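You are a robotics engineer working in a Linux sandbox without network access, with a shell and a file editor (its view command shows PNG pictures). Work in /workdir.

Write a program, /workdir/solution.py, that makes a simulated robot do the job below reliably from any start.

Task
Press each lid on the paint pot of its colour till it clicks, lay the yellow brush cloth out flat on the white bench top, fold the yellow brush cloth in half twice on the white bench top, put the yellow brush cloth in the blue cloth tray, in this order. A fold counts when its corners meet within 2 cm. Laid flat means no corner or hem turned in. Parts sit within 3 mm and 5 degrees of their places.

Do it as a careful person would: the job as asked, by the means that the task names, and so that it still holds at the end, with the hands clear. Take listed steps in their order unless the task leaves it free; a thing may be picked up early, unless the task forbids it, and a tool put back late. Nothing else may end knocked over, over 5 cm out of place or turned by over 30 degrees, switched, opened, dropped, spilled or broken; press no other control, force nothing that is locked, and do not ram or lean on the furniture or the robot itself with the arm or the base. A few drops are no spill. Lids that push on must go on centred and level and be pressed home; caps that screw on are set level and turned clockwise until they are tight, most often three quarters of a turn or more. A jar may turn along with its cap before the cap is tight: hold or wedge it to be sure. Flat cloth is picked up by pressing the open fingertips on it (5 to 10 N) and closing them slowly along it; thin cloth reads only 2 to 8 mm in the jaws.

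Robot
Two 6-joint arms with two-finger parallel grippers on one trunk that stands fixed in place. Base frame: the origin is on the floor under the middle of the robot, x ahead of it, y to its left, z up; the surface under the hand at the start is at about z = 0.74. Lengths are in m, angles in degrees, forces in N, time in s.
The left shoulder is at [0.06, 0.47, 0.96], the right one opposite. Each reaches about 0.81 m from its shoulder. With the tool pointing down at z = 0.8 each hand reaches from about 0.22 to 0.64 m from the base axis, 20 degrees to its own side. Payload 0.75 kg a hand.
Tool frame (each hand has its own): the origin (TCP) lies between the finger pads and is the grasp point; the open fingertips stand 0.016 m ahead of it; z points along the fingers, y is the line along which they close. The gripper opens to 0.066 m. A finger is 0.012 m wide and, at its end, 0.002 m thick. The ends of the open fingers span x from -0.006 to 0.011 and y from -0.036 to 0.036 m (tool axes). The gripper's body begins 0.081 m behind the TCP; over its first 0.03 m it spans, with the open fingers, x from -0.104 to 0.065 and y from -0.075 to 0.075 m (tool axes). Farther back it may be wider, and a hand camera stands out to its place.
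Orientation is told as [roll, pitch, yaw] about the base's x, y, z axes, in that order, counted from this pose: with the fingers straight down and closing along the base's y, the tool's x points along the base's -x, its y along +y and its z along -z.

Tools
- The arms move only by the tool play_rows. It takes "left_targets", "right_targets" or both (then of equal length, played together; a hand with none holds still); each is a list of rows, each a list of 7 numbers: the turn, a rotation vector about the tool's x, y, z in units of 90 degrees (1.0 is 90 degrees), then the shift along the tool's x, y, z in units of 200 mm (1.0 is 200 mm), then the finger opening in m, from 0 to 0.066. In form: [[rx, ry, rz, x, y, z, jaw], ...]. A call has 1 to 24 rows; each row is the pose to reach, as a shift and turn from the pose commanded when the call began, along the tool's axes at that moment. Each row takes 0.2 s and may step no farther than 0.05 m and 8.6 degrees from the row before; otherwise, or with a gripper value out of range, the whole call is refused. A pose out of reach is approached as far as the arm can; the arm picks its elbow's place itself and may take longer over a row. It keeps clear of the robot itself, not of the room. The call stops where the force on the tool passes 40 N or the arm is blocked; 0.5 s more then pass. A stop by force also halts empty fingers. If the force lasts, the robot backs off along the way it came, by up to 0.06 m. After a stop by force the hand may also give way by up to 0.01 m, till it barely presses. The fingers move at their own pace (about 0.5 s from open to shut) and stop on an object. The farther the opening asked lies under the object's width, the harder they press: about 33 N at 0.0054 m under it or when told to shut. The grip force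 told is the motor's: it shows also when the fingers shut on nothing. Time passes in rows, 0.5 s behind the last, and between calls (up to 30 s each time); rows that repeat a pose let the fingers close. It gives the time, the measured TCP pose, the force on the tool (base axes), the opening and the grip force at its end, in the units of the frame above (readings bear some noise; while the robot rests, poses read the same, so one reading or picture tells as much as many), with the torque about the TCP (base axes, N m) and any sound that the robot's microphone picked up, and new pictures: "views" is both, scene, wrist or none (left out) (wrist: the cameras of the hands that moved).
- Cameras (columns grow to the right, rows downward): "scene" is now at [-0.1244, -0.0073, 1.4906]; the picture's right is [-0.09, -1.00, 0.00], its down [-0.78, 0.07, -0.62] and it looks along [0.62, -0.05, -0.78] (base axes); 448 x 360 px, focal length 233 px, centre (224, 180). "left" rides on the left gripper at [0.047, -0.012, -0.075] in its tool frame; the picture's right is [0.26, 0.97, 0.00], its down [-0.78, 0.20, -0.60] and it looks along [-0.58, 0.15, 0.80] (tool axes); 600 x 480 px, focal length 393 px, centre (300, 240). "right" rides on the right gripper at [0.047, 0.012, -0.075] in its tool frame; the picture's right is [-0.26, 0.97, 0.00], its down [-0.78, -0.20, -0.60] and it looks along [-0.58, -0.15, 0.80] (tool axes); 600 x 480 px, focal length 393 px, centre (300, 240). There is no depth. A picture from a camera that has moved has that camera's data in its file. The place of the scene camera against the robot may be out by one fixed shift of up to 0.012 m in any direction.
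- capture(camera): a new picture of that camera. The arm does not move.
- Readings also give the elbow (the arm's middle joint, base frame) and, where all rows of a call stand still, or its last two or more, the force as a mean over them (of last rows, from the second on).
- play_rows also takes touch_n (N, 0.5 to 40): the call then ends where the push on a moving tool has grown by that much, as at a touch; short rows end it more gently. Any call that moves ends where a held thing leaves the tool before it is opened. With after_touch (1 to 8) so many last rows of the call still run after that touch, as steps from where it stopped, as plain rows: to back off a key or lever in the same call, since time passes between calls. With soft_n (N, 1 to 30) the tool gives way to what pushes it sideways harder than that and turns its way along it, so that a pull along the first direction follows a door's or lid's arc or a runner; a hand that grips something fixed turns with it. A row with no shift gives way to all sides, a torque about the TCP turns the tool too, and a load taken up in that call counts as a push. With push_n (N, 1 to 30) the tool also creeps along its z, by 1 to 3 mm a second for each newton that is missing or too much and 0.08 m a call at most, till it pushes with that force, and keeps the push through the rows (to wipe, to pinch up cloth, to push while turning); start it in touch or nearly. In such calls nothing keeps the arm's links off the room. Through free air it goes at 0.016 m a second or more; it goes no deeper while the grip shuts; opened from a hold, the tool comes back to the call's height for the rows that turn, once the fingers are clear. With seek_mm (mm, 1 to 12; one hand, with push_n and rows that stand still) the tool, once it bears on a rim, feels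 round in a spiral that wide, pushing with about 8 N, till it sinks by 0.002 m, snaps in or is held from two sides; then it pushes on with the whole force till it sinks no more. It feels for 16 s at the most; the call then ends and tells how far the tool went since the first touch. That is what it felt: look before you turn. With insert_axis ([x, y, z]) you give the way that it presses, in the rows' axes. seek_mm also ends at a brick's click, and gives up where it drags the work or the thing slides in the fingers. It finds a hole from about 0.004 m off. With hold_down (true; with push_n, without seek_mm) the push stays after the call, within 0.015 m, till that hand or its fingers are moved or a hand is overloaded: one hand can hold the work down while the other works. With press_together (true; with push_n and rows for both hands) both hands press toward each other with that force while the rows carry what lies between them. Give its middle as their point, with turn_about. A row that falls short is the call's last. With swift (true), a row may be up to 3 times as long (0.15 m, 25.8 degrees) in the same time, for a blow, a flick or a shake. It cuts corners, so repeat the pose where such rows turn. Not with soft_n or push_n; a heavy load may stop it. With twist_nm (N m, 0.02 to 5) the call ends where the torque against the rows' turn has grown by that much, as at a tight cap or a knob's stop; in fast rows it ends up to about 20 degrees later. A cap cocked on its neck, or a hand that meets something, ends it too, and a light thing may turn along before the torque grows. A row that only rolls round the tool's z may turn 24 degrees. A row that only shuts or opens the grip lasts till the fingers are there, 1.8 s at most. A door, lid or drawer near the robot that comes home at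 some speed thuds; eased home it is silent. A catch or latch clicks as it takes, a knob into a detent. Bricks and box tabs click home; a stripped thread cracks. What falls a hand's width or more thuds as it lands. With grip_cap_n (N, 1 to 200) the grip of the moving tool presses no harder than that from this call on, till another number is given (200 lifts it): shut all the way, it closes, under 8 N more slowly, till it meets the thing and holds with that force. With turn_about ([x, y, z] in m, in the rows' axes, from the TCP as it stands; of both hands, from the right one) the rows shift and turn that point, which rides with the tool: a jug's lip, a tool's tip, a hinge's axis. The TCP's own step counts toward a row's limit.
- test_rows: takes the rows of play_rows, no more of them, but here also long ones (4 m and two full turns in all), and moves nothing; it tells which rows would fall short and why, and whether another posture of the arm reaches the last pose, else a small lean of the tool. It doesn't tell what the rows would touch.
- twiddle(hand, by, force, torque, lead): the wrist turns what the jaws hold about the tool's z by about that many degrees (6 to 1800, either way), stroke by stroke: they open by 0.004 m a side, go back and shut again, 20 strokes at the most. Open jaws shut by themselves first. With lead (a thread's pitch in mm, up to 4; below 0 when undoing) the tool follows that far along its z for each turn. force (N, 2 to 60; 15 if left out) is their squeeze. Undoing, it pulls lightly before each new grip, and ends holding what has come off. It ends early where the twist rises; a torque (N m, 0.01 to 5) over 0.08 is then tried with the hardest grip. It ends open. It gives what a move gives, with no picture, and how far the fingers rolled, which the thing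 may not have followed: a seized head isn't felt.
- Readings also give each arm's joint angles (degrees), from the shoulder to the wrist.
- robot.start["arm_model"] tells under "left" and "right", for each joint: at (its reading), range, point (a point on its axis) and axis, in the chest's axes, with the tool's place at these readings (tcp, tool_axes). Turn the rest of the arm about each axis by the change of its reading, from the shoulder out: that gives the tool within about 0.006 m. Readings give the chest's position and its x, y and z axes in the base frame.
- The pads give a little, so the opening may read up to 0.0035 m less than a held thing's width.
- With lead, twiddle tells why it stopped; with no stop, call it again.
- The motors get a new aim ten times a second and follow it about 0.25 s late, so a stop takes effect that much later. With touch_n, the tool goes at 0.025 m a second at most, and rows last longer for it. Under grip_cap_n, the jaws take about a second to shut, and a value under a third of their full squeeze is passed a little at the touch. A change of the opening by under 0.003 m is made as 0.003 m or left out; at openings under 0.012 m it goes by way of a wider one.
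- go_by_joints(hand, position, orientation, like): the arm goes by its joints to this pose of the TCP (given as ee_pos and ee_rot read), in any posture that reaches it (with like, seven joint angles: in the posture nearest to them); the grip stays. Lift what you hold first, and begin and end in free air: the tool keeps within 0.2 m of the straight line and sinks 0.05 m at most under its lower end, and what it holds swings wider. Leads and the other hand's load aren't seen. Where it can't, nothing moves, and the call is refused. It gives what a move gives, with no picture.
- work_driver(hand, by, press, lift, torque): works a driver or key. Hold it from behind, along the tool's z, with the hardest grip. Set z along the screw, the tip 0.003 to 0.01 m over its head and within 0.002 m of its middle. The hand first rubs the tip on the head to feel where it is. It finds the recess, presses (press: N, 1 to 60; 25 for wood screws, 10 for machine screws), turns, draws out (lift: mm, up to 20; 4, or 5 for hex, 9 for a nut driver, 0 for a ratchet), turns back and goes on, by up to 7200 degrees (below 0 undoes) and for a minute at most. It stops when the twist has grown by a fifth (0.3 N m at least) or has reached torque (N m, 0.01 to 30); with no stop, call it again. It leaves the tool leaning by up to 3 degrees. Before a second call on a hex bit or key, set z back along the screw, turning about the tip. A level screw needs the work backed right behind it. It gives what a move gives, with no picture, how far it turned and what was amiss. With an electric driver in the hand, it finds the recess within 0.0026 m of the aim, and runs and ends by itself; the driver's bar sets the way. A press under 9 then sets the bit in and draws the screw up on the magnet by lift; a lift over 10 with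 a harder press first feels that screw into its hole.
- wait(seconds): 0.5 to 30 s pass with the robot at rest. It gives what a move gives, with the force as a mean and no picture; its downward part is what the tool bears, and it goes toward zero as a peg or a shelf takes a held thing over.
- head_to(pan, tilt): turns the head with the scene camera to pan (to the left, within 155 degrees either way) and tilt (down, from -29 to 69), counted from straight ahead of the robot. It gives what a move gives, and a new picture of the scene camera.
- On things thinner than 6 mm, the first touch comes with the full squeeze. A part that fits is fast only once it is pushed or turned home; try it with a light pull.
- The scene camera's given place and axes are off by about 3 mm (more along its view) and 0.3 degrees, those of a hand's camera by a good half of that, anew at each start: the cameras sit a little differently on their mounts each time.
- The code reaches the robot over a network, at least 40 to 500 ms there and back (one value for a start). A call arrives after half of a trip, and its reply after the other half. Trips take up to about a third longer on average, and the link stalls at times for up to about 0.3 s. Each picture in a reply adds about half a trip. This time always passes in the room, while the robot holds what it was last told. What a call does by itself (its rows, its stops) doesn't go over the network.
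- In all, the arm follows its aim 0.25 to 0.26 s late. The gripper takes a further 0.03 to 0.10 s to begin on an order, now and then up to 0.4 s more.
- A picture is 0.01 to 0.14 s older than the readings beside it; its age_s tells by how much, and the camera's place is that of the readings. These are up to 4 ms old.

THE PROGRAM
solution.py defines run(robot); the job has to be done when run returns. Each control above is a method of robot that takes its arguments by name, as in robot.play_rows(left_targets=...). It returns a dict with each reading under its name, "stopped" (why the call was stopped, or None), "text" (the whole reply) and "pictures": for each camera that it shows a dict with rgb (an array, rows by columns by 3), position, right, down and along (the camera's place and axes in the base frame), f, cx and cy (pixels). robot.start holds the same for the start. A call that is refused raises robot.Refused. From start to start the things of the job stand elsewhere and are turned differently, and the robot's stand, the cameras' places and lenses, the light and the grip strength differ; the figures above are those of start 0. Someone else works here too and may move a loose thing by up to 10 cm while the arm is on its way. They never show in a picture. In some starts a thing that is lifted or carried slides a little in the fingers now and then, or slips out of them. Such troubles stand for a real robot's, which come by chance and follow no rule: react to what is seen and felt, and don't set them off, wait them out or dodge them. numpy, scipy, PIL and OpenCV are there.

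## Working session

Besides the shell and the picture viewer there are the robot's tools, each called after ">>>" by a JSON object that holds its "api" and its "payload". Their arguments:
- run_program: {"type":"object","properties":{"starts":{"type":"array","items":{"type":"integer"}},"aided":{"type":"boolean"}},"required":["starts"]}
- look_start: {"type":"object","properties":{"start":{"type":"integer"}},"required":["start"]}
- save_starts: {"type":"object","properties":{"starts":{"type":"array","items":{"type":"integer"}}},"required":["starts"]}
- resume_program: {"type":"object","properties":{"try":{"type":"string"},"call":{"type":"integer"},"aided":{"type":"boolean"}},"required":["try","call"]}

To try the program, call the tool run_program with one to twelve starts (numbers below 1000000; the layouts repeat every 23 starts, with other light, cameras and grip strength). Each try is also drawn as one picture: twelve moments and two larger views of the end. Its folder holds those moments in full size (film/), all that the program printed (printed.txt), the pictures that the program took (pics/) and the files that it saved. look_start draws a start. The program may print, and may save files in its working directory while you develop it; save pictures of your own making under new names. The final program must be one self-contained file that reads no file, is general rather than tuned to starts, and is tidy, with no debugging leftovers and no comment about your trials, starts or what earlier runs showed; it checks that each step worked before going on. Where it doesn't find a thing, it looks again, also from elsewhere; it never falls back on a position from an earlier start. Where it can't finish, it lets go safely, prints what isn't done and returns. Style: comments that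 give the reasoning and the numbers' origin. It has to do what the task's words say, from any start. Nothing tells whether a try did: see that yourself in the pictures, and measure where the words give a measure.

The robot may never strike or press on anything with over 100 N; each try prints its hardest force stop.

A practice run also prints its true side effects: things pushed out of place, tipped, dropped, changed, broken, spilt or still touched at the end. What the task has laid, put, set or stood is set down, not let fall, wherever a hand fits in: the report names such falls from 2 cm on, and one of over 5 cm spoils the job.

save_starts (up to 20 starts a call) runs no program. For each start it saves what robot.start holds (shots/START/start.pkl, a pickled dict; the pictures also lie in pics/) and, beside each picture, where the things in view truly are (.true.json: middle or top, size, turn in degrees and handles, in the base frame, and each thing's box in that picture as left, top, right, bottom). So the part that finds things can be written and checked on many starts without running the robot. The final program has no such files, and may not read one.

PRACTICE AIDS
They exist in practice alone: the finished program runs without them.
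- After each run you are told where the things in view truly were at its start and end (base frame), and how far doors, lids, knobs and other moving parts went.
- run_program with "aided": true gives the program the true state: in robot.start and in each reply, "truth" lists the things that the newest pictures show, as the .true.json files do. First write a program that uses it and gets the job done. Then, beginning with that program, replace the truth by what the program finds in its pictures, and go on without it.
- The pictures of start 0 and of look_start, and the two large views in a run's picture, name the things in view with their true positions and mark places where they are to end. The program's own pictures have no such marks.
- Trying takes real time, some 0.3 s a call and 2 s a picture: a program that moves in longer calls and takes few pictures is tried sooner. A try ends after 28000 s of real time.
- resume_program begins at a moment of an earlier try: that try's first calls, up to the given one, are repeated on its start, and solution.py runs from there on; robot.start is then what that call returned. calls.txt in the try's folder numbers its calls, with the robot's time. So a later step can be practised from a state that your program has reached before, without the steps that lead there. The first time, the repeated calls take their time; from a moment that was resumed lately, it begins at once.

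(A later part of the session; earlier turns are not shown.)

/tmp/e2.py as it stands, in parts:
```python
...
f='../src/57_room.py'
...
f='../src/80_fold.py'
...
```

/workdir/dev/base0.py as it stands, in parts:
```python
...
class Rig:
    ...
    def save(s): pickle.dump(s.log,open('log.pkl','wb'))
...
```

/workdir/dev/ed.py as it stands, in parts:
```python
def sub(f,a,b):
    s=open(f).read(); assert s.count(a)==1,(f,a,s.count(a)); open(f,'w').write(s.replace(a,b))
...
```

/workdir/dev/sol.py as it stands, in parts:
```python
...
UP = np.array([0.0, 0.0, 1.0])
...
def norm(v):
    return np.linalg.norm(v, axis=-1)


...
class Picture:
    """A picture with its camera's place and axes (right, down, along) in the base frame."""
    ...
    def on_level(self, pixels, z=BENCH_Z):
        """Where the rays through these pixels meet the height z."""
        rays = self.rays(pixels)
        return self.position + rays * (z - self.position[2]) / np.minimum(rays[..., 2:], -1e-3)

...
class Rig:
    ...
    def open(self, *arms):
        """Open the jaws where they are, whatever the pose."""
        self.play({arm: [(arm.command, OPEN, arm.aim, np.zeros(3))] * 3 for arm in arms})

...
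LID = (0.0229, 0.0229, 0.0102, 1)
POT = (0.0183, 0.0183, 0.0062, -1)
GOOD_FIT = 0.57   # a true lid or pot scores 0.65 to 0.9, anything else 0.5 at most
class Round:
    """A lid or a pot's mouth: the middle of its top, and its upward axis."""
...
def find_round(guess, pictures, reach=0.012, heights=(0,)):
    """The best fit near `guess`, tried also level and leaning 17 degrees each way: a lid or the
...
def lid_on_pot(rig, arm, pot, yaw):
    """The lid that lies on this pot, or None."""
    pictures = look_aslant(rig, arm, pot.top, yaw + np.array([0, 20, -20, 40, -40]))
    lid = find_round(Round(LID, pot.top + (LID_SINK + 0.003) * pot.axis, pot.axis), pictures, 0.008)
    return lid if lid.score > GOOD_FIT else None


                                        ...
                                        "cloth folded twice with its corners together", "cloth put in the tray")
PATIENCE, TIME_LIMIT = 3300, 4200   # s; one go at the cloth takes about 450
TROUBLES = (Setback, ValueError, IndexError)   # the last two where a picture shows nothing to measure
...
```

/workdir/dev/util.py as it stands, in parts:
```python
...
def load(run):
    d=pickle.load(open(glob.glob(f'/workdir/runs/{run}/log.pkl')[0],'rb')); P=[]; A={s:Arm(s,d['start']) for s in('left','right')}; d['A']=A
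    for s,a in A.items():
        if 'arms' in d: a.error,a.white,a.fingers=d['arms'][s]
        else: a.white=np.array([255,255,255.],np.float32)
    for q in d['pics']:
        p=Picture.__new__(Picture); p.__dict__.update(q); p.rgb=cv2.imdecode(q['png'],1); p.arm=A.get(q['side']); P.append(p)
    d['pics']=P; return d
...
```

```bash
cd /workdir; python3 - <<'E'
import glob,os
from PIL import Image,ImageDraw
fs=sorted(glob.glob('runs/060_start1005/pics/*_left.png'))
print([os.path.basename(f)[:3] for f in fs][:60])
E
grep -n "class Round" -A400 src/30_round.py | cut -d- -f2- | head -230; head -30 src/30_round.py
```

```text
['000', '006', '010', '013', '017', '021', '024', '028', '032', '068', '071', '075', '079', '082', '086', '093', '100', '104', '106', '117', '119', '122', '131', '142', '144', '146', '154', '156', '159', '168', '176', '178', '187', '189', '191', '200', '210', '213', '215', '224', '226', '228', '237', '245', '255', '286', '302', '305', '308', '359', '378', '390', '410', '422', '450', '479']
16:class Round:
    """A lid or a pot's mouth: the middle of its top, and its upward axis."""

    def __init__(self, shape, top, axis=UP):
        self.shape, self.top, self.axis = shape, np.asarray(top, float), unit(axis)
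        self.score = 0.0    # share of its edges that were found in the pictures

    @property
    def tilt(self):
        return np.degrees(np.arccos(min(self.axis[2], 1.0)))

    def changed(self, change):
        """Shifted by change[:3] and tipped by change[3:] about its middle."""
        half = self.shape[2] / 2
        axis = unit(self.axis + [change[3], change[4], 0])
        return Round(self.shape, self.top + change[:3] + half * (axis - self.axis), axis)

    def spokes(self, count=48):
        first = unit(np.cross([0, 1, 0], self.axis))
        angles = np.linspace(0, 2 * np.pi, count, endpoint=False)[:, None]
        return np.cos(angles) * first + np.sin(angles) * np.cross(self.axis, first)

    def edges(self, wider=0.0):
        top_radius, low_radius, depth, _ = self.shape
        spokes = self.spokes()
        return np.vstack([self.top + (top_radius + wider) * spokes,
                          self.top - depth * self.axis + (low_radius + wider) * spokes])

    def shown(self, picture):
        """Which of the edge points the picture can show."""
        spokes, points = self.spokes(), self.edges()
        facing = (spokes * unit(picture.position - points[len(spokes):])).sum(1) * self.shape[3]
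        pixels = picture.pixels(points)
        inside = np.all((pixels > 3) & (pixels < np.array(picture.rgb.shape[1::-1]) - 4), axis=1)
        return np.r_[np.ones(len(spokes), bool), facing > 0.08] & inside & (sample(picture.hidden(), pixels) < 0.5)

    def may_be(self, colour, pictures):
        """False if its face clearly has another colour; glare may leave it with none."""
        face = self.top - (self.shape is POT) * self.shape[2] * self.axis + 0.011 * self.spokes()
        seen = [sample(picture.balanced(), picture.pixels(face)) for picture in pictures]
        hues = colour_scores(np.array(seen))[..., :3].mean((0, 1))
        return hues.max() < 0.25 or COLOURS[hues.argmax()] == colour


def sample(image, pixels):
    """An image's values between its pixels."""
    flat = np.asarray(pixels, np.float32).reshape(-1, pixels.shape[-2], 2).clip(-9, 9999)
    values = cv2.remap(image, flat, None, cv2.INTER_LINEAR, borderMode=cv2.BORDER_REPLICATE)
    return values.reshape(pixels.shape[:-1] + image.shape[2:])


def colour_scores(colours):
    """For balanced colours, how much they look red, green, blue and black (0 to 1). The lead
    of a channel over the other two is 0.5 or more on paint, and under 0.2 on wood and cloth."""
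    most = colours.max(-1, keepdims=True)
    lead = (colours - np.maximum(np.roll(colours, 1, -1), np.roll(colours, 2, -1))) / (most + 0.08)
    grey = 1 - ((most - colours.min(-1, keepdims=True)) / (most + 0.08) / 0.35).clip(0, 1)
    return np.concatenate([((lead - 0.15) / 0.2).clip(0, 1), ((0.7 - most) / 0.35).clip(0, 1) * grey ** 0.5], -1)


def edge_profiles(thing, picture, reach, bias):
    """Edge strength (0 to 1) along the outward normal of each edge point, `reach` pixels either way."""
    pixels = picture.pixels(thing.edges())
    rings = pixels.reshape(2, -1, 2)
    along = (np.roll(rings, -1, 1) - np.roll(rings, 1, 1)).reshape(-1, 2)
    normals = unit(along[:, ::-1] * [-1, 1])
    offsets = np.arange(-reach, reach + 0.1, 0.5)
    # Averaging along the edge quiets the grain and the lids' ribs.
    values = sum(sample(picture.smooth(), pixels[:, None] + (offsets[:, None] + bias) * normals[:, None]
                        + share * along[:, None]) for share in (-0.15, 0, 0.15)) / 3
    slope = norm(np.gradient(values, 0.5, axis=1)) / (values.mean((1, 2))[:, None] + 25)
    return pixels, normals, offsets, slope / (slope + 0.05)


def fit_round(guess, pictures, spread):
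    """Move `guess` onto the edges in the pictures. `spread` is how far its middle (x, y, z)
    and the lean of its axis (x, y) may be off. Blur and overexposure shrink what is dark by up
    to two pixels, so each picture has such a bias as one more unknown."""
    change = np.zeros(5 + len(pictures))
    prior = np.diag(1 / np.square(list(spread) + [0.4] * len(pictures)))
    for window in (0.003, 0.002, 0.0015, 0.001, 0.0007, 0.0005, 0.0005):
        thing = guess.changed(change)
        moved = [guess.changed(change[:5] + 1e-4 * step).edges() for step in np.eye(5)]
        slopes, misses, scores = [], [], []
        for index, picture in enumerate(pictures):
            shown = thing.shown(picture)
            sigma = max(window * picture.focal / norm(thing.top - picture.position), 1.2)
            pixels, normals, offsets, strength = edge_profiles(thing, picture, np.ceil(2 * sigma), change[5 + index])
            peaks = (strength >= np.roll(strength, 1, 1)) & (strength > np.roll(strength, -1, 1))
            peaks[:, [0, -1]] = False
            worth = (strength * peaks * np.exp(-0.5 * (offsets / sigma) ** 2))[shown]
            slope = np.zeros((len(pixels), len(change)))
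            slope[:, :5] = np.array([((picture.pixels(m) - pixels) * normals).sum(1) for m in moved]).T / 1e-4
            slope[:, 5 + index] = 1
            slopes.append(slope[shown])
            misses.append(offsets[worth.argmax(1)])
            scores.append(worth.max(1))
        if sum(map(len, scores)) < 30:
            return Round(guess.shape, guess.top, guess.axis)
        slopes, misses, scores = map(np.concatenate, (slopes, misses, scores))
        weighted = slopes.T * scores ** 2
        change = change + np.linalg.solve(weighted @ slopes + prior, weighted @ misses - prior @ change)
    thing = guess.changed(change)
    thing.score = scores.mean()
    return thing


def centre_round(guess, pictures, reach, heights=(0,)):
    """Shift `guess` by `reach` at most, and up by one of `heights`, to where it has the most edge under it."""
    steps = np.arange(-reach, reach + 1e-4, 0.001 if reach <= 0.005 else 0.002)
    shifts = np.array(list(itertools.product(steps, steps, heights)))
    total = np.zeros(len(shifts))
    for picture in pictures:
        shown = guess.shown(picture)
        if shown.any():
            inner, outer = (sample(picture.smooth(), picture.pixels(guess.edges(w)[shown] + shifts[:, None]))
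                            for w in (-0.0017, 0.001))
            step = norm(np.log((outer + 25) / (inner + 25)))
            total += (step / (step + 0.5)).sum(1)
    return guess.changed([*shifts[total.argmax()], 0, 0])


def find_round(guess, pictures, reach=0.012, heights=(0,)):
    """The best fit near `guess`, tried also level and leaning 17 degrees each way: a lid or the
    strip may rest on the edge of the board."""
    guess = centre_round(guess, pictures, reach, heights)
    leans = [np.zeros(3)] + [UP + 0.3 * heading(angle) - guess.axis for angle in range(0, 360, 60)]
    fits = [fit_round(centre_round(guess.changed([0, 0, 0, *lean[:2]]), pictures, 0.003), pictures,
                      [0.01, 0.01, 0.004, 0.2, 0.2]) for lean in leans + [UP - guess.axis] * int(guess.tilt > 5)]
    return max(fits, key=lambda fit: fit.score)


LID_GRID = Grid(0.18, 0.72, -0.2, 0.6, 0.002)
# Fingertips (x, y) and the way the camera looks: each place is seen from several sides,
# since glare can turn a lid white from one of them.
SURVEY = [((0.33, 0.54), -90), ((0.47, 0.50), -90), ((0.26, 0.34), 10), ((0.25, 0.14), -10),
          ((0.32, 0.03), 90), ((0.44, 0.07), 90)]


def survey(rig, aside=0.0):
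    """Pictures of the bench's left part, where the board with the lids and pots is."""
    return look_from(rig, rig.left, [([x + abs(aside), y + aside, 0.98], tool_axes(yaw)) for (x, y), yaw in SURVEY])


def lids_and_pots(pictures):
    """All lids and open pots that show: ({colour: lid}, {colour: pot})."""
    level = (LID_LEVEL + RIM_LEVEL - POT[2]) / 2
    rays = [unit(LID_GRID.everywhere(level) - picture.position) for picture in pictures]
    seen = np.array([(picture.from_above(1 - picture.hidden(), LID_GRID, level) > 0.99) & (ray[..., 2] < -0.55)
                     for picture, ray in zip(pictures, rays)])[..., None]
    scores = [colour_scores(picture.from_above(picture.balanced(), LID_GRID, level)) for picture in pictures]
    shares = (scores * seen).sum(0) / (seen.sum(0) + 0.3)
    lids, pots = {}, {}
    for index, colour in enumerate(COLOURS):
        # Spots of that colour about a lid wide; each is then tried as a lid and as a pot.
        # Black comes last, for shadows and glare make false spots of it.
        spots = blur(shares[..., index], 4) - blur(shares[..., index], 16)
        peaks = np.argwhere((spots == ndimage.maximum_filter(spots, 21)) & (spots > 0.09))
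        for cell in sorted(peaks, key=lambda cell: -spots[tuple(cell)])[:10]:
            guesses = [Round(shape, LID_GRID.points(cell[::-1], z))
                       for shape, z in ((LID, LID_LEVEL), (POT, RIM_LEVEL))]
            views = sorted((picture for picture in pictures if guesses[0].shown(picture).sum() > 40),
                           key=lambda picture: norm(picture.position - guesses[0].top))[:3]
            if not views or (colour in lids and colour in pots):
                continue
            fit = max((find_round(guess, views, 0.02, (-0.008, -0.004, 0, 0.004)) for guess in guesses),
                      key=lambda fit: fit.score)
            known = any(norm((fit.top - other.top)[:2]) < 0.025 for other in [*lids.values(), *pots.values()])
            if fit.score > GOOD_FIT and not known and fit.may_be(colour, views):
                (lids if fit.shape is LID else pots).setdefault(colour, fit)
    return lids, pots


# ---------------------------------------------------------------- seeing lids and pots

COLOURS = ("red", "green", "blue", "black")
LID_HEIGHT = 0.011
LID_SINK = 0.0035   # a lid's top stands this high over the rim once it is home
LID_LEVEL, RIM_LEVEL = 0.758, 0.782   # usual heights of a loose lid's top and of a pot's rim
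# What shows of each as edges: radius of the top circle; radius and depth of a second circle,
# and whether that shows on the near side (a lid's foot) or on the far side (the paint).
LID = (0.0229, 0.0229, 0.0102, 1)
POT = (0.0183, 0.0183, 0.0062, -1)
GOOD_FIT = 0.57   # a true lid or pot scores 0.65 to 0.9, anything else 0.5 at most


class Round:
    """A lid or a pot's mouth: the middle of its top, and its upward axis."""

    def __init__(self, shape, top, axis=UP):
        self.shape, self.top, self.axis = shape, np.asarray(top, float), unit(axis)
        self.score = 0.0    # share of its edges that were found in the pictures

    @property
    def tilt(self):
        return np.degrees(np.arccos(min(self.axis[2], 1.0)))

    def changed(self, change):
        """Shifted by change[:3] and tipped by change[3:] about its middle."""
        half = self.shape[2] / 2
        axis = unit(self.axis + [change[3], change[4], 0])
```

```bash
cd /workdir; python3 - <<'E'
from PIL import Image,ImageDraw
n=['213','215','224','226','228','237','245','255','286']
W=Image.new('RGB',(1500,1200))
for i,k in enumerate(n):
    im=Image.open(f'runs/060_start1005/pics/{k}_left.png').convert('RGB').resize((500,400)); ImageDraw.Draw(im).text((5,5),k,fill=(255,0,0)); W.paste(im,(i%3*500,i//3*400))
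W.save('/tmp/m.png')
E
ls dev | tr '\n' ' '; sed -n 1,40p dev/fake.py; grep -n "def uncover_pots" -A32 src/*.py | cut -d- -f3-; grep -n "def look_from" -A22 src/*.py | cut -d- -f3-
```

```text
T.py _e.py _t.py _x.py a.png an1.py an10.py an11.py an12.py an13.py an14.py an2.py an3.py an4.py an5.py an6.py an7.py an8.py an9.py b.png ba_006_start1.pkl ba_006_start14.pkl ba_006_start8.pkl base0.py c.png cache.py calls.py ed.py fake.py flap_pics.pkl flaps.pkl h1.pk h1.py lay.py lay2.py lg m0.png m1.png m2.png masks_027.pkl masks_028.pkl masks_029.pkl masks_030.pkl mkcache.py mkmasks.py mkstate.py ortho.py proxy.py s1.py s2.py sm sol.py solution_060.py src_ctx10 src_ctx11 src_ctx12 src_ctx12a src_ctx13 src_ctx14 src_ctx15a src_ctx16a src_ctx17a src_ctx18a src_ctx19 src_ctx19a src_ctx20 src_ctx5 src_ctx7 src_ctx8 src_ctx9 state.py t1.py t10.py t11.py t12.py t13.py t14.py t2.py t20.py t21.py t3.py t4.py t5.py t5b.py t6.py t7.py t8.py t9.py tb.py tb2.py tc.py tc2.py tm.py trace.py undef.py util.py v1.py v10.py v11.py v12.py v13.py v14.py v15.py v16.py v17.py v18.py v19.py v2.py v20.py v3.py v4.py v5.py v6.py v7.py v9.py ver_047_053.pkl ver_058.pkl w1.py w2.py w3.py w4.py w5.py w6.py w7.py wleft.png wright.png x1.py x10.py x11.py x12.py x13.py x14.py x15.py x16.py x17.py x18.py x19.py x2.py x20.py x21.py x22.py x23.py x24.py x25.py x26.py x27.py x28.py x29.py x3.py x30.py x31.py x32.py x33.py x34.py x35.py x36.py x37.py x38.py x38a.py x4.py x5.py x6.py x7.py x8.py x9.py xc.py xd.py xe.py xf.py xt.py xu.py y1.py y2.py y3.py y4.py y5.py y6.py y7.py y8.py from util import *
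def fake(run='020_start2',quiet=False):
    d=load(run)
    class F:
        Refused=Exception
        start=d['start']
    rig=Rig(F())
    for a in rig.arms: a.error=d['A'][a.side].error
    def play(rows,**k):
        for a,r in rows.items():
            a.command,a.jaw,a.aim,a.push=r[-1]; a.q=a.aim; a.width=.002
            print(a.side,len(r),'minpitch %.0f'%min(np.degrees(x[2][4]) for x in r),a.position.round(3),'lean %.0f'%np.degrees(norm(lean_and_yaw(a.axes)[0])),end=' | ')
        print('gap %.3f'%gap(rig.left.aimed,rig.right.aimed))
    rig.play=play; rig.wait=lambda *a:0
    return rig
src/57_room.py:12:def uncover_pots(rig):
    """Find lids and pots, after dragging the heaped cloth off the strip if it lies on it.
    Returns them, and the pictures."""
    for drags_left in (3, 2, 1, 0):
        pictures = survey(rig)
        lids, pots = lids_and_pots(pictures)
        with suppress(Setback):
            outline = look_at_cloth(rig, -0.05)
            # A pot that doesn't show may be under the cloth, next to one that does.
            reach = 0.028 + PITCH * (len(pots) < len(COLOURS))
            if drags_left and any(norm((outline.points - pot.top)[:, :2]).min() < reach for pot in pots.values()):
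                drag(rig, {rig.right: stroke(rig.right, None, [(outline.widest(), outline.widest() - 0.07 * LEFT)])})
                park(rig, rig.right)
                continue
        park(rig, rig.right)
        return lids, pots, pictures


def board_edge(rig, pictures):
    """The y of the board's right edge. Glare may bleach the wood in one picture, and a warm shadow pass for
    it in another, so the majority decides. If no board shows from anywhere, none is in the way."""
    for aside in (-0.06, 0.04, None):
        board = box_in(pictures, is_wood, BOARD_LEVEL, (-0.1, 0.55), 0.5)
        if board is not None and abs(np.ptp(board[:, 1]) - BOARD_LENGTH) < 0.04:
            return board[:, 1].min()
        if aside is None:
            return np.inf if board is None else board[:, 1].mean() - BOARD_LENGTH / 2
        pictures = pictures + survey(rig, aside)
        park(rig, rig.left)


class Tray:
    """The tray: its middle, the bearing of its long sides (yaw), and where it stood at first."""
src/20_calib.py:115:def look_from(rig, arm, poses):
    """Pictures from those of the poses that the hand can get to."""
    pictures = []
    rig.rise(arm, 0.9)
    for pose in poses:
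        try:
            rig.swing(arm, *pose)
        except Setback:
            continue
        rig.wait()
        pictures.append(rig.look(arm))
    return pictures


def calibrate(rig):
    pictures = []
    for arm in rig.arms:
        park(rig, arm)
    # If the bench shows too little (glare), look again from poses a little to the side.
    for aside in (0.0, 0.03, -0.03):
        for arm in rig.arms:
            for (x, y, z), yaw, tilt in CALIBRATION_POSES:
                position = np.array([x - abs(aside), arm.sign * (y + aside), z])
```

View /tmp/m.png

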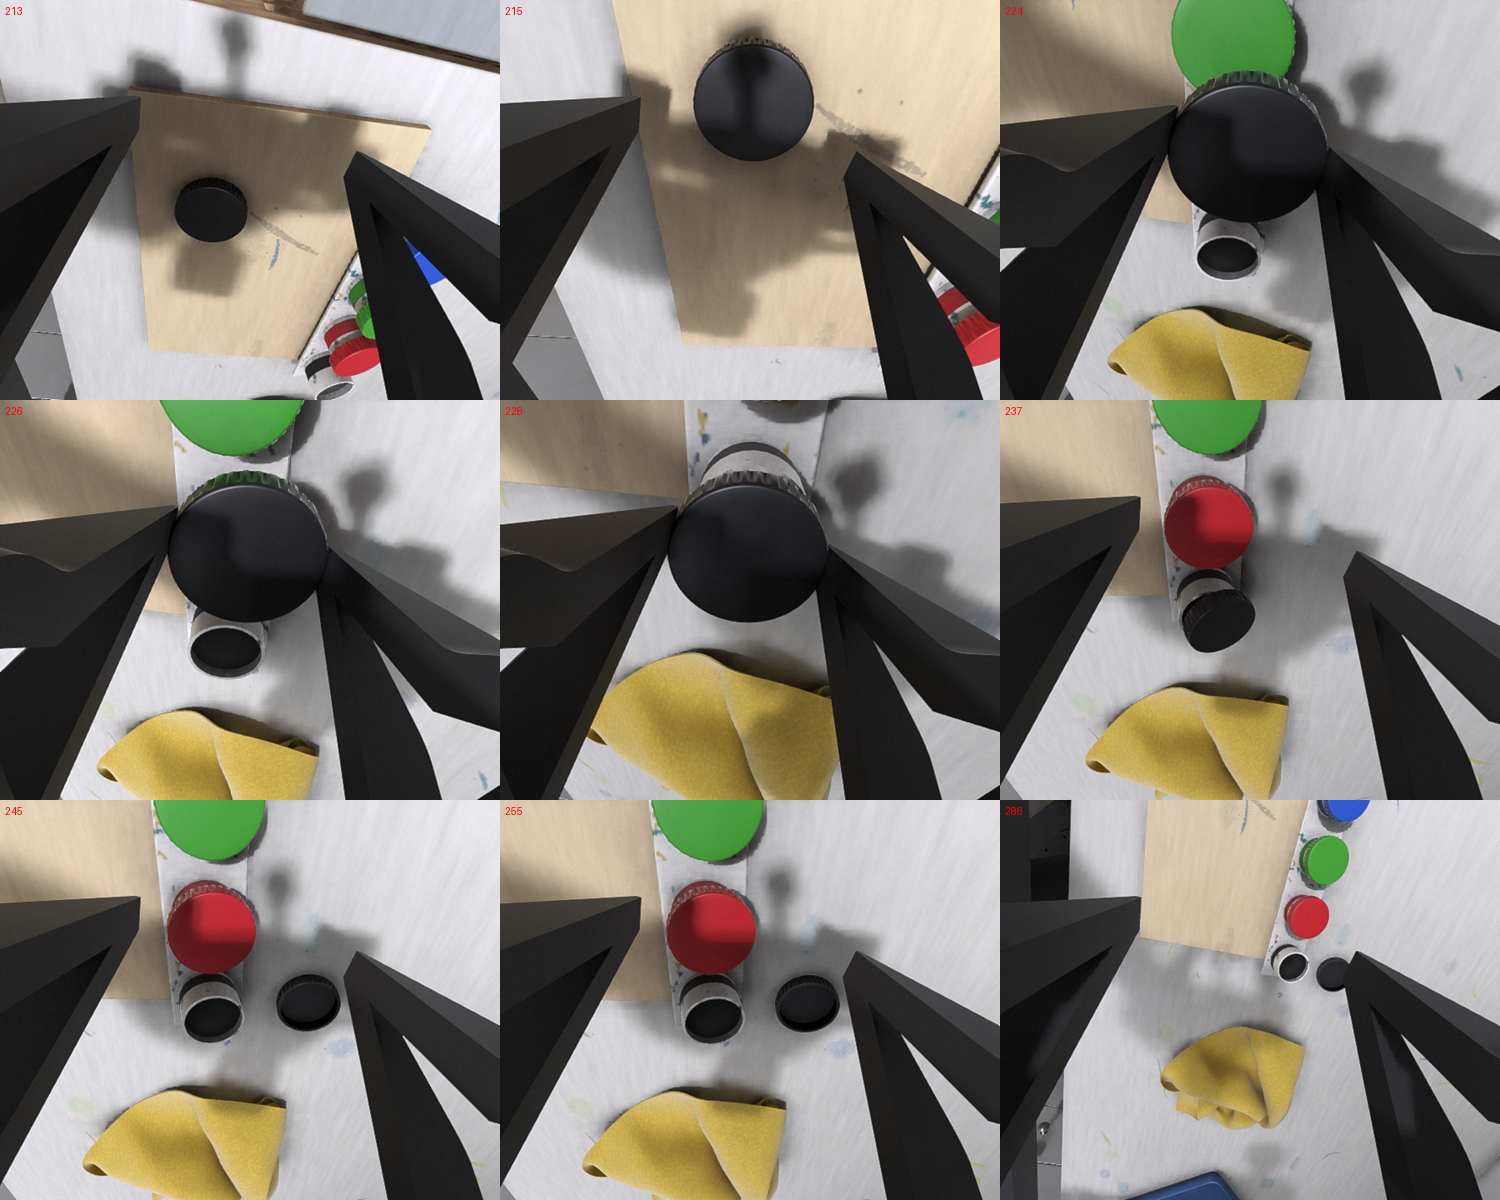

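```bash
cd /workdir/dev; cat > z1.py <<'E'
import os
os.environ['OMP_NUM_THREADS']='1'; os.environ['OPENBLAS_NUM_THREADS']='1'
import glob,json,sys
from PIL import Image
from multiprocessing import Pool
from sol import *
cv2.setNumThreads(1)
def pic(f):
    d=json.load(open(f[:-3]+'json')); d['rgb']=np.array(Image.open(f).convert('RGB')); return Picture(d)
def job(f):
    p=pic(f); top=p.on_level(np.array([258.,262.]),0.786)
    lid=find_round(Round(LID,top),[p],0.012)
    pot=find_round(Round(POT,lid.top-0.004*UP),[p],0.008)
    return '%s lid %.2f tilt %4.1f | pot %.2f tilt %4.1f'%(f[13:],lid.score,lid.tilt,pot.score,pot.tilt)
if __name__=='__main__':
    fs=[]
    for r in sorted(glob.glob('../runs/060_start*')):
        L=sorted(glob.glob(r+'/pics/*_left.png'),key=lambda f:int(os.path.basename(f).split('_')[0])); n=[int(os.path.basename(f).split('_')[0]) for f in L]
        k=0
        for i in range(4,len(n)):
            g=np.diff(n[i-4:i+1])
            if 100<n[i]<330 and g[0]>=6 and g[1]<=3 and g[2]<=3 and 6<=g[3]<=12:
                d=json.load(open(L[i][:-3]+'json'))
                if -0.85<d['along'][2]<-0.7 and d['position'][2]>0.92: fs.append(L[i])
    fs+=['../runs/060_start1005/pics/%d_left.png'%k for k in (245,255)]
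    print(len(fs))
    with Pool(os.cpu_count()) as P:
        for s in P.imap(job,fs): print(s,flush=True)
E
nproc; timeout 100 python3 z1.py
```

```text
2
49
tart1000/pics/124_left.png lid 0.73 tilt 11.3 | pot 0.38 tilt 17.3
tart1000/pics/158_left.png lid 0.73 tilt  9.9 | pot 0.35 tilt 12.8
tart1000/pics/190_left.png lid 0.78 tilt  1.0 | pot 0.38 tilt 25.2
tart1000/pics/225_left.png lid 0.76 tilt  1.0 | pot 0.40 tilt 22.5
tart1001/pics/116_left.png lid 0.77 tilt  9.4 | pot 0.47 tilt 14.6
tart1001/pics/156_left.png lid 0.72 tilt  2.1 | pot 0.46 tilt 18.6
tart1001/pics/194_left.png lid 0.78 tilt  0.5 | pot 0.44 tilt 18.8
tart1001/pics/232_left.png lid 0.80 tilt  1.2 | pot 0.49 tilt 17.7
tart1002/pics/125_left.png lid 0.79 tilt  3.4 | pot 0.39 tilt 22.4
tart1002/pics/159_left.png lid 0.81 tilt  3.6 | pot 0.40 tilt 22.3
tart1002/pics/198_left.png lid 0.82 tilt  4.1 | pot 0.36 tilt 24.7
tart1002/pics/233_left.png lid 0.82 tilt  2.8 | pot 0.43 tilt 25.7
tart1003/pics/128_left.png lid 0.81 tilt  0.7 | pot 0.44 tilt 22.7
tart1003/pics/166_left.png lid 0.78 tilt  0.5 | pot 0.41 tilt 17.2
tart1003/pics/201_left.png lid 0.82 tilt 11.3 | pot 0.42 tilt 33.2
tart1003/pics/238_left.png lid 0.81 tilt  1.0 | pot 0.46 tilt 18.5
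tart1004/pics/128_left.png lid 0.76 tilt 18.2 | pot 0.40 tilt 26.2
tart1004/pics/168_left.png lid 0.74 tilt 15.9 | pot 0.36 tilt 10.2
tart1004/pics/204_left.png lid 0.81 tilt 14.4 | pot 0.42 tilt 25.8
tart1004/pics/234_left.png lid 0.76 tilt 13.6 | pot 0.45 tilt 24.2
tart1005/pics/131_left.png lid 0.78 tilt 13.3 | pot 0.38 tilt 25.2
tart1005/pics/168_left.png lid 0.77 tilt 13.1 | pot 0.47 tilt 16.6
tart1005/pics/200_left.png lid 0.77 tilt 13.6 | pot 0.44 tilt 21.2
tart1005/pics/237_left.png lid 0.53 tilt 19.2 | pot 0.47 tilt 22.3
tart1006/pics/119_left.png lid 0.79 tilt  3.8 | pot 0.39 tilt 18.8
tart1006/pics/182_left.png lid 0.78 tilt  3.7 | pot 0.40 tilt 22.0
tart1006/pics/217_left.png lid 0.79 tilt  2.6 | pot 0.44 tilt  8.5
tart1006/pics/254_left.png lid 0.85 tilt 14.3 | pot 0.52 tilt 35.4
tart1007/pics/126_left.png lid 0.80 tilt  3.9 | pot 0.46 tilt 22.3
tart1007/pics/162_left.png lid 0.81 tilt  3.8 | pot 0.47 tilt 19.3
tart1007/pics/196_left.png lid 0.74 tilt  3.5 | pot 0.44 tilt 23.5
tart1007/pics/231_left.png lid 0.87 tilt  4.0 | pot 0.50 tilt 23.9
tart1008/pics/122_left.png lid 0.48 tilt 11.7 | pot 0.44 tilt 11.7
tart1008/pics/160_left.png lid 0.51 tilt 21.6 | pot 0.44 tilt 14.8
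tart1008/pics/220_left.png lid 0.85 tilt  7.5 | pot 0.46 tilt 10.9
tart1009/pics/152_left.png lid 0.75 tilt 12.0 | pot 0.42 tilt 34.0
tart1009/pics/183_left.png lid 0.62 tilt  2.0 | pot 0.41 tilt 28.8
tart1009/pics/218_left.png lid 0.76 tilt  2.5 | pot 0.38 tilt 20.4
tart1009/pics/251_left.png lid 0.83 tilt  3.2 | pot 0.42 tilt 25.9
tart1010/pics/163_left.png lid 0.80 tilt  1.0 | pot 0.39 tilt 38.3
tart1010/pics/194_left.png lid 0.82 tilt  1.1 | pot 0.42 tilt 25.9
tart1010/pics/232_left.png lid 0.82 tilt  1.6 | pot 0.40 tilt 21.2
tart1010/pics/263_left.png lid 0.84 tilt  1.4 | pot 0.48 tilt 18.4
tart1011/pics/122_left.png lid 0.76 tilt 10.9 | pot 0.39 tilt 28.5
tart1011/pics/159_left.png lid 0.74 tilt 11.2 | pot 0.41 tilt 26.7
tart1011/pics/193_left.png lid 0.74 tilt 10.5 | pot 0.42 tilt 22.6
tart1011/pics/224_left.png lid 0.83 tilt 10.4 | pot 0.45 tilt 24.4
tart1005/pics/245_left.png lid 0.58 tilt 10.6 | pot 0.89 tilt 13.2
tart1005/pics/255_left.png lid 0.60 tilt  8.5 | pot 0.89 tilt 13.3
```

```bash
cd /workdir; python3 - <<'E'
import sys
sys.path.insert(0,'dev')
from ed import *
sub('src/40_lids.py','''    """The lid that lies on this pot, or None."""
''','''    """The lid that lies on this pot, or None. Dark paint in an open pot may pass for one, but fits a pot better."""
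''')
sub('src/40_lids.py','''pictures, 0.008)
    return lid if lid.score > GOOD_FIT else None
''','''pictures, 0.008)
    return lid if lid.score > max(GOOD_FIT, find_round(pot, pictures, 0.008).score) else None
''')
sub('src/90_run.py','PATIENCE, TIME_LIMIT = 3300, 4200','PATIENCE, TIME_LIMIT = 5500, 7000')
E
./build.sh final; diff dev/solution_060.py solution.py
cd dev; cat > z2.py <<'E'
from z1 import *
import sol
def job2(f):
    p=pic('../runs/060_start%s/pics/%s_left.png'%f); top=p.on_level(np.array([258.,262.]),0.786)
    lid=find_round(Round(LID,top),[p],0.012)
    pot=Round(POT,lid.top-0.0065*lid.axis,lid.axis)
    if f[1] in (245,255): pot=find_round(Round(POT,lid.top-0.004*UP),[p],0.008)
    sol.look_aslant=lambda *a:[p]
    r=sol.lid_on_pot(None,None,pot,0.0)
    return f, r and round(r.score,2), round(find_round(pot,[p],0.008).score,2)
if __name__=='__main__':
    fs=[(1005,245),(1005,255),(1005,131),(1005,200),(1000,225),(1001,232),(1002,233),(1003,238),(1004,234),(1006,254),(1007,231),(1008,220),(1009,183),(1009,251),(1010,263),(1011,224)]
    with Pool(2) as P:
        for s in P.imap(job2,fs): print(s,flush=True)
    sol.look_aslant=lambda *a:[]
    print('no picture:',sol.lid_on_pot(None,None,Round(POT,[.4,.2,.78]),0.0))
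E
timeout 80 python3 z2.py; cd ..; grep -nE "open\(\"|open\('|truth|pickle|TODO|debug|[Tt]rial|start [0-9]|earlier run" solution.py; grep -n "print(" solution.py
python3 - <<'E'
import numpy as np
C={1000:[[0.572,-0.386,0.746],[0.566,-0.383,0.746],[0.568,-0.393,0.761],[0.571,-0.383,0.747]],
1001:[[0.505,-0.305,0.758],[0.506,-0.299,0.748],[0.509,-0.304,0.748],[0.51,-0.304,0.745]],
1002:[[0.487,-0.362,0.753],[0.492,-0.368,0.754],[0.49,-0.361,0.745],[0.492,-0.361,0.748]],
1004:[[0.512,-0.324,0.75],[0.509,-0.313,0.751],[0.515,-0.314,0.747],[0.516,-0.317,0.745]],
1005:[[0.543,-0.462,0.756],[0.548,-0.451,0.757],[0.555,-0.452,0.747],[0.554,-0.456,0.745]],
1006:[[0.514,-0.34,0.755],[0.512,-0.333,0.757],[0.516,-0.335,0.747],[0.516,-0.338,0.745]],
1007:[[0.525,-0.399,0.756],[0.519,-0.392,0.753],[0.518,-0.391,0.747],[0.519,-0.396,0.745]],
1008:[[0.504,-0.318,0.75],[0.514,-0.326,0.751],[0.511,-0.333,0.761],[0.5,-0.323,0.758]],
1009:[[0.53,-0.216,0.749],[0.532,-0.218,0.75],[0.522,-0.213,0.75],[0.515,-0.231,0.752]],
1010:[[0.531,-0.375,0.745],[0.532,-0.379,0.749],[0.52,-0.366,0.748],[0.527,-0.376,0.749]],
1011:[[0.499,-0.344,0.757],[0.496,-0.335,0.747],[0.502,-0.339,0.747],[0.501,-0.34,0.745]]}
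for k,c in C.items():
    c=np.array(c); print(k,round(1000*np.linalg.norm(c[:,None]-c,axis=-1).max(),1),end=' | ')
E
```

```text
unused: ['run']
long lines: []
1043c1043
<     """The lid that lies on this pot, or None."""
---
>     """The lid that lies on this pot, or None. Dark paint in an open pot may pass for one, but fits a pot better."""
1046c1046
<     return lid if lid.score > GOOD_FIT else None
---
>     return lid if lid.score > max(GOOD_FIT, find_round(pot, pictures, 0.008).score) else None
2299c2299
< PATIENCE, TIME_LIMIT = 3300, 4200   # s; one go at the cloth takes about 450
---
> PATIENCE, TIME_LIMIT = 5500, 7000   # s; one go at the cloth takes about 450
((1005, 245), None, np.float64(0.89))
((1005, 255), None, np.float64(0.9))
((1005, 131), np.float64(0.78), np.float64(0.42))
((1005, 200), np.float64(0.77), np.float64(0.4))
((1000, 225), np.float64(0.76), np.float64(0.41))
((1001, 232), np.float64(0.8), np.float64(0.55))
((1002, 233), np.float64(0.82), np.float64(0.43))
((1003, 238), np.float64(0.81), np.float64(0.45))
((1004, 234), np.float64(0.75), np.float64(0.49))
((1006, 254), np.float64(0.85), np.float64(0.46))
((1007, 231), np.float64(0.87), np.float64(0.51))
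((1008, 220), np.float64(0.87), np.float64(0.52))
((1009, 183), np.float64(0.74), np.float64(0.44))
((1009, 251), np.float64(0.83), np.float64(0.42))
((1010, 263), np.float64(0.83), np.float64(0.49))
((1011, 224), np.float64(0.83), np.float64(0.49))
no picture: None
2338:            print(f"Spreading the cloth afresh: {trouble}.")
2352:        print(f"Giving up: {trouble}.")
2361:    print(f"Not done: {'; '.join(missing)}." if missing else "All done.")
1000 18.1 | 1001 14.0 | 1002 11.6 | 1004 11.4 | 1005 18.0 | 1006 13.6 | 1007 13.9 | 1008 19.9 | 1009 21.5 | 1010 17.7 | 1011 13.8 | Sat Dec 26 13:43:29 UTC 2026
```

View /workdir/runs/060_start1003/film.png

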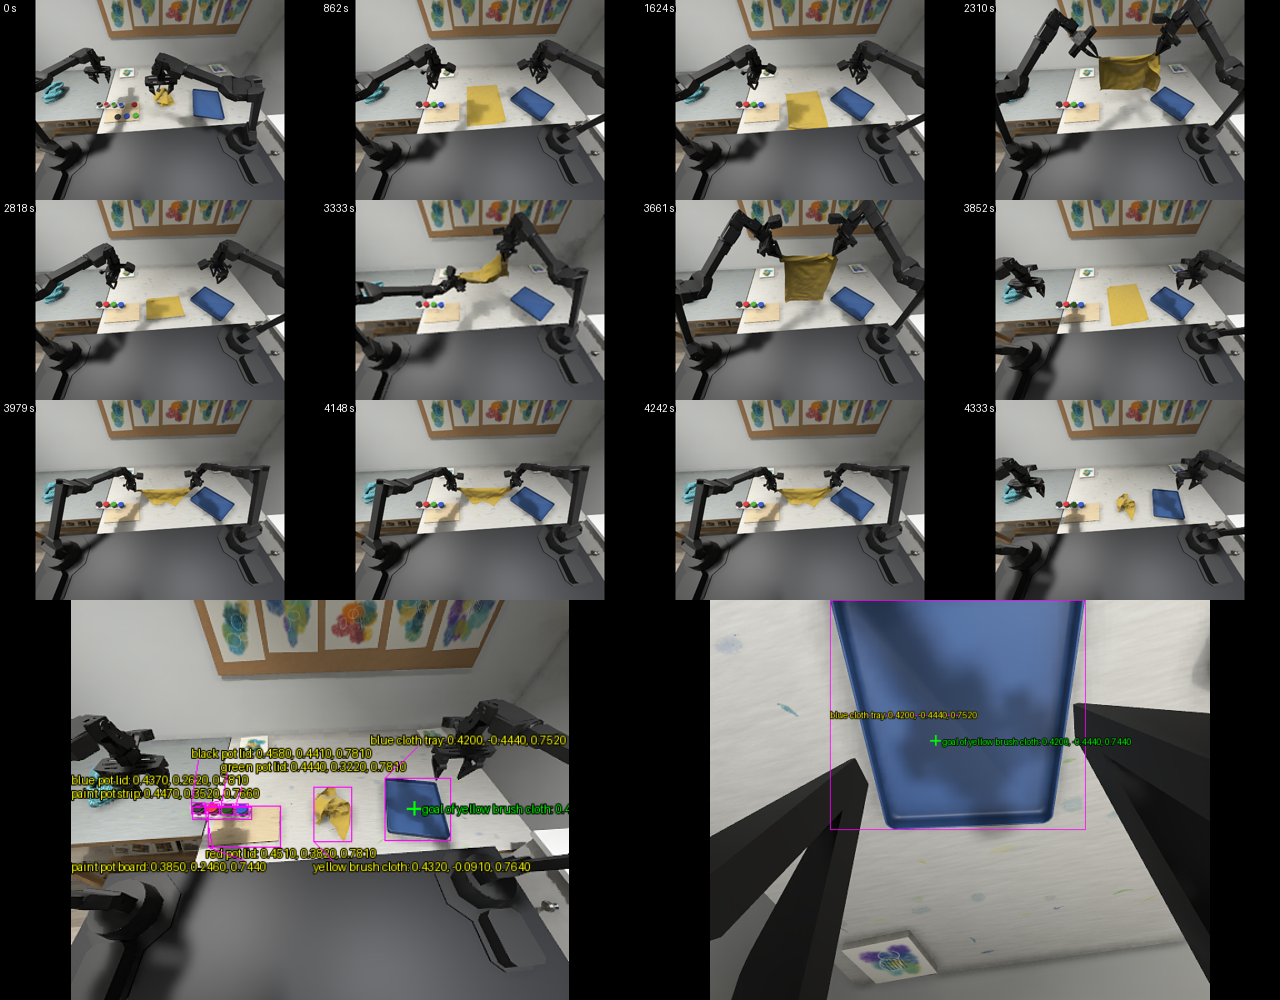

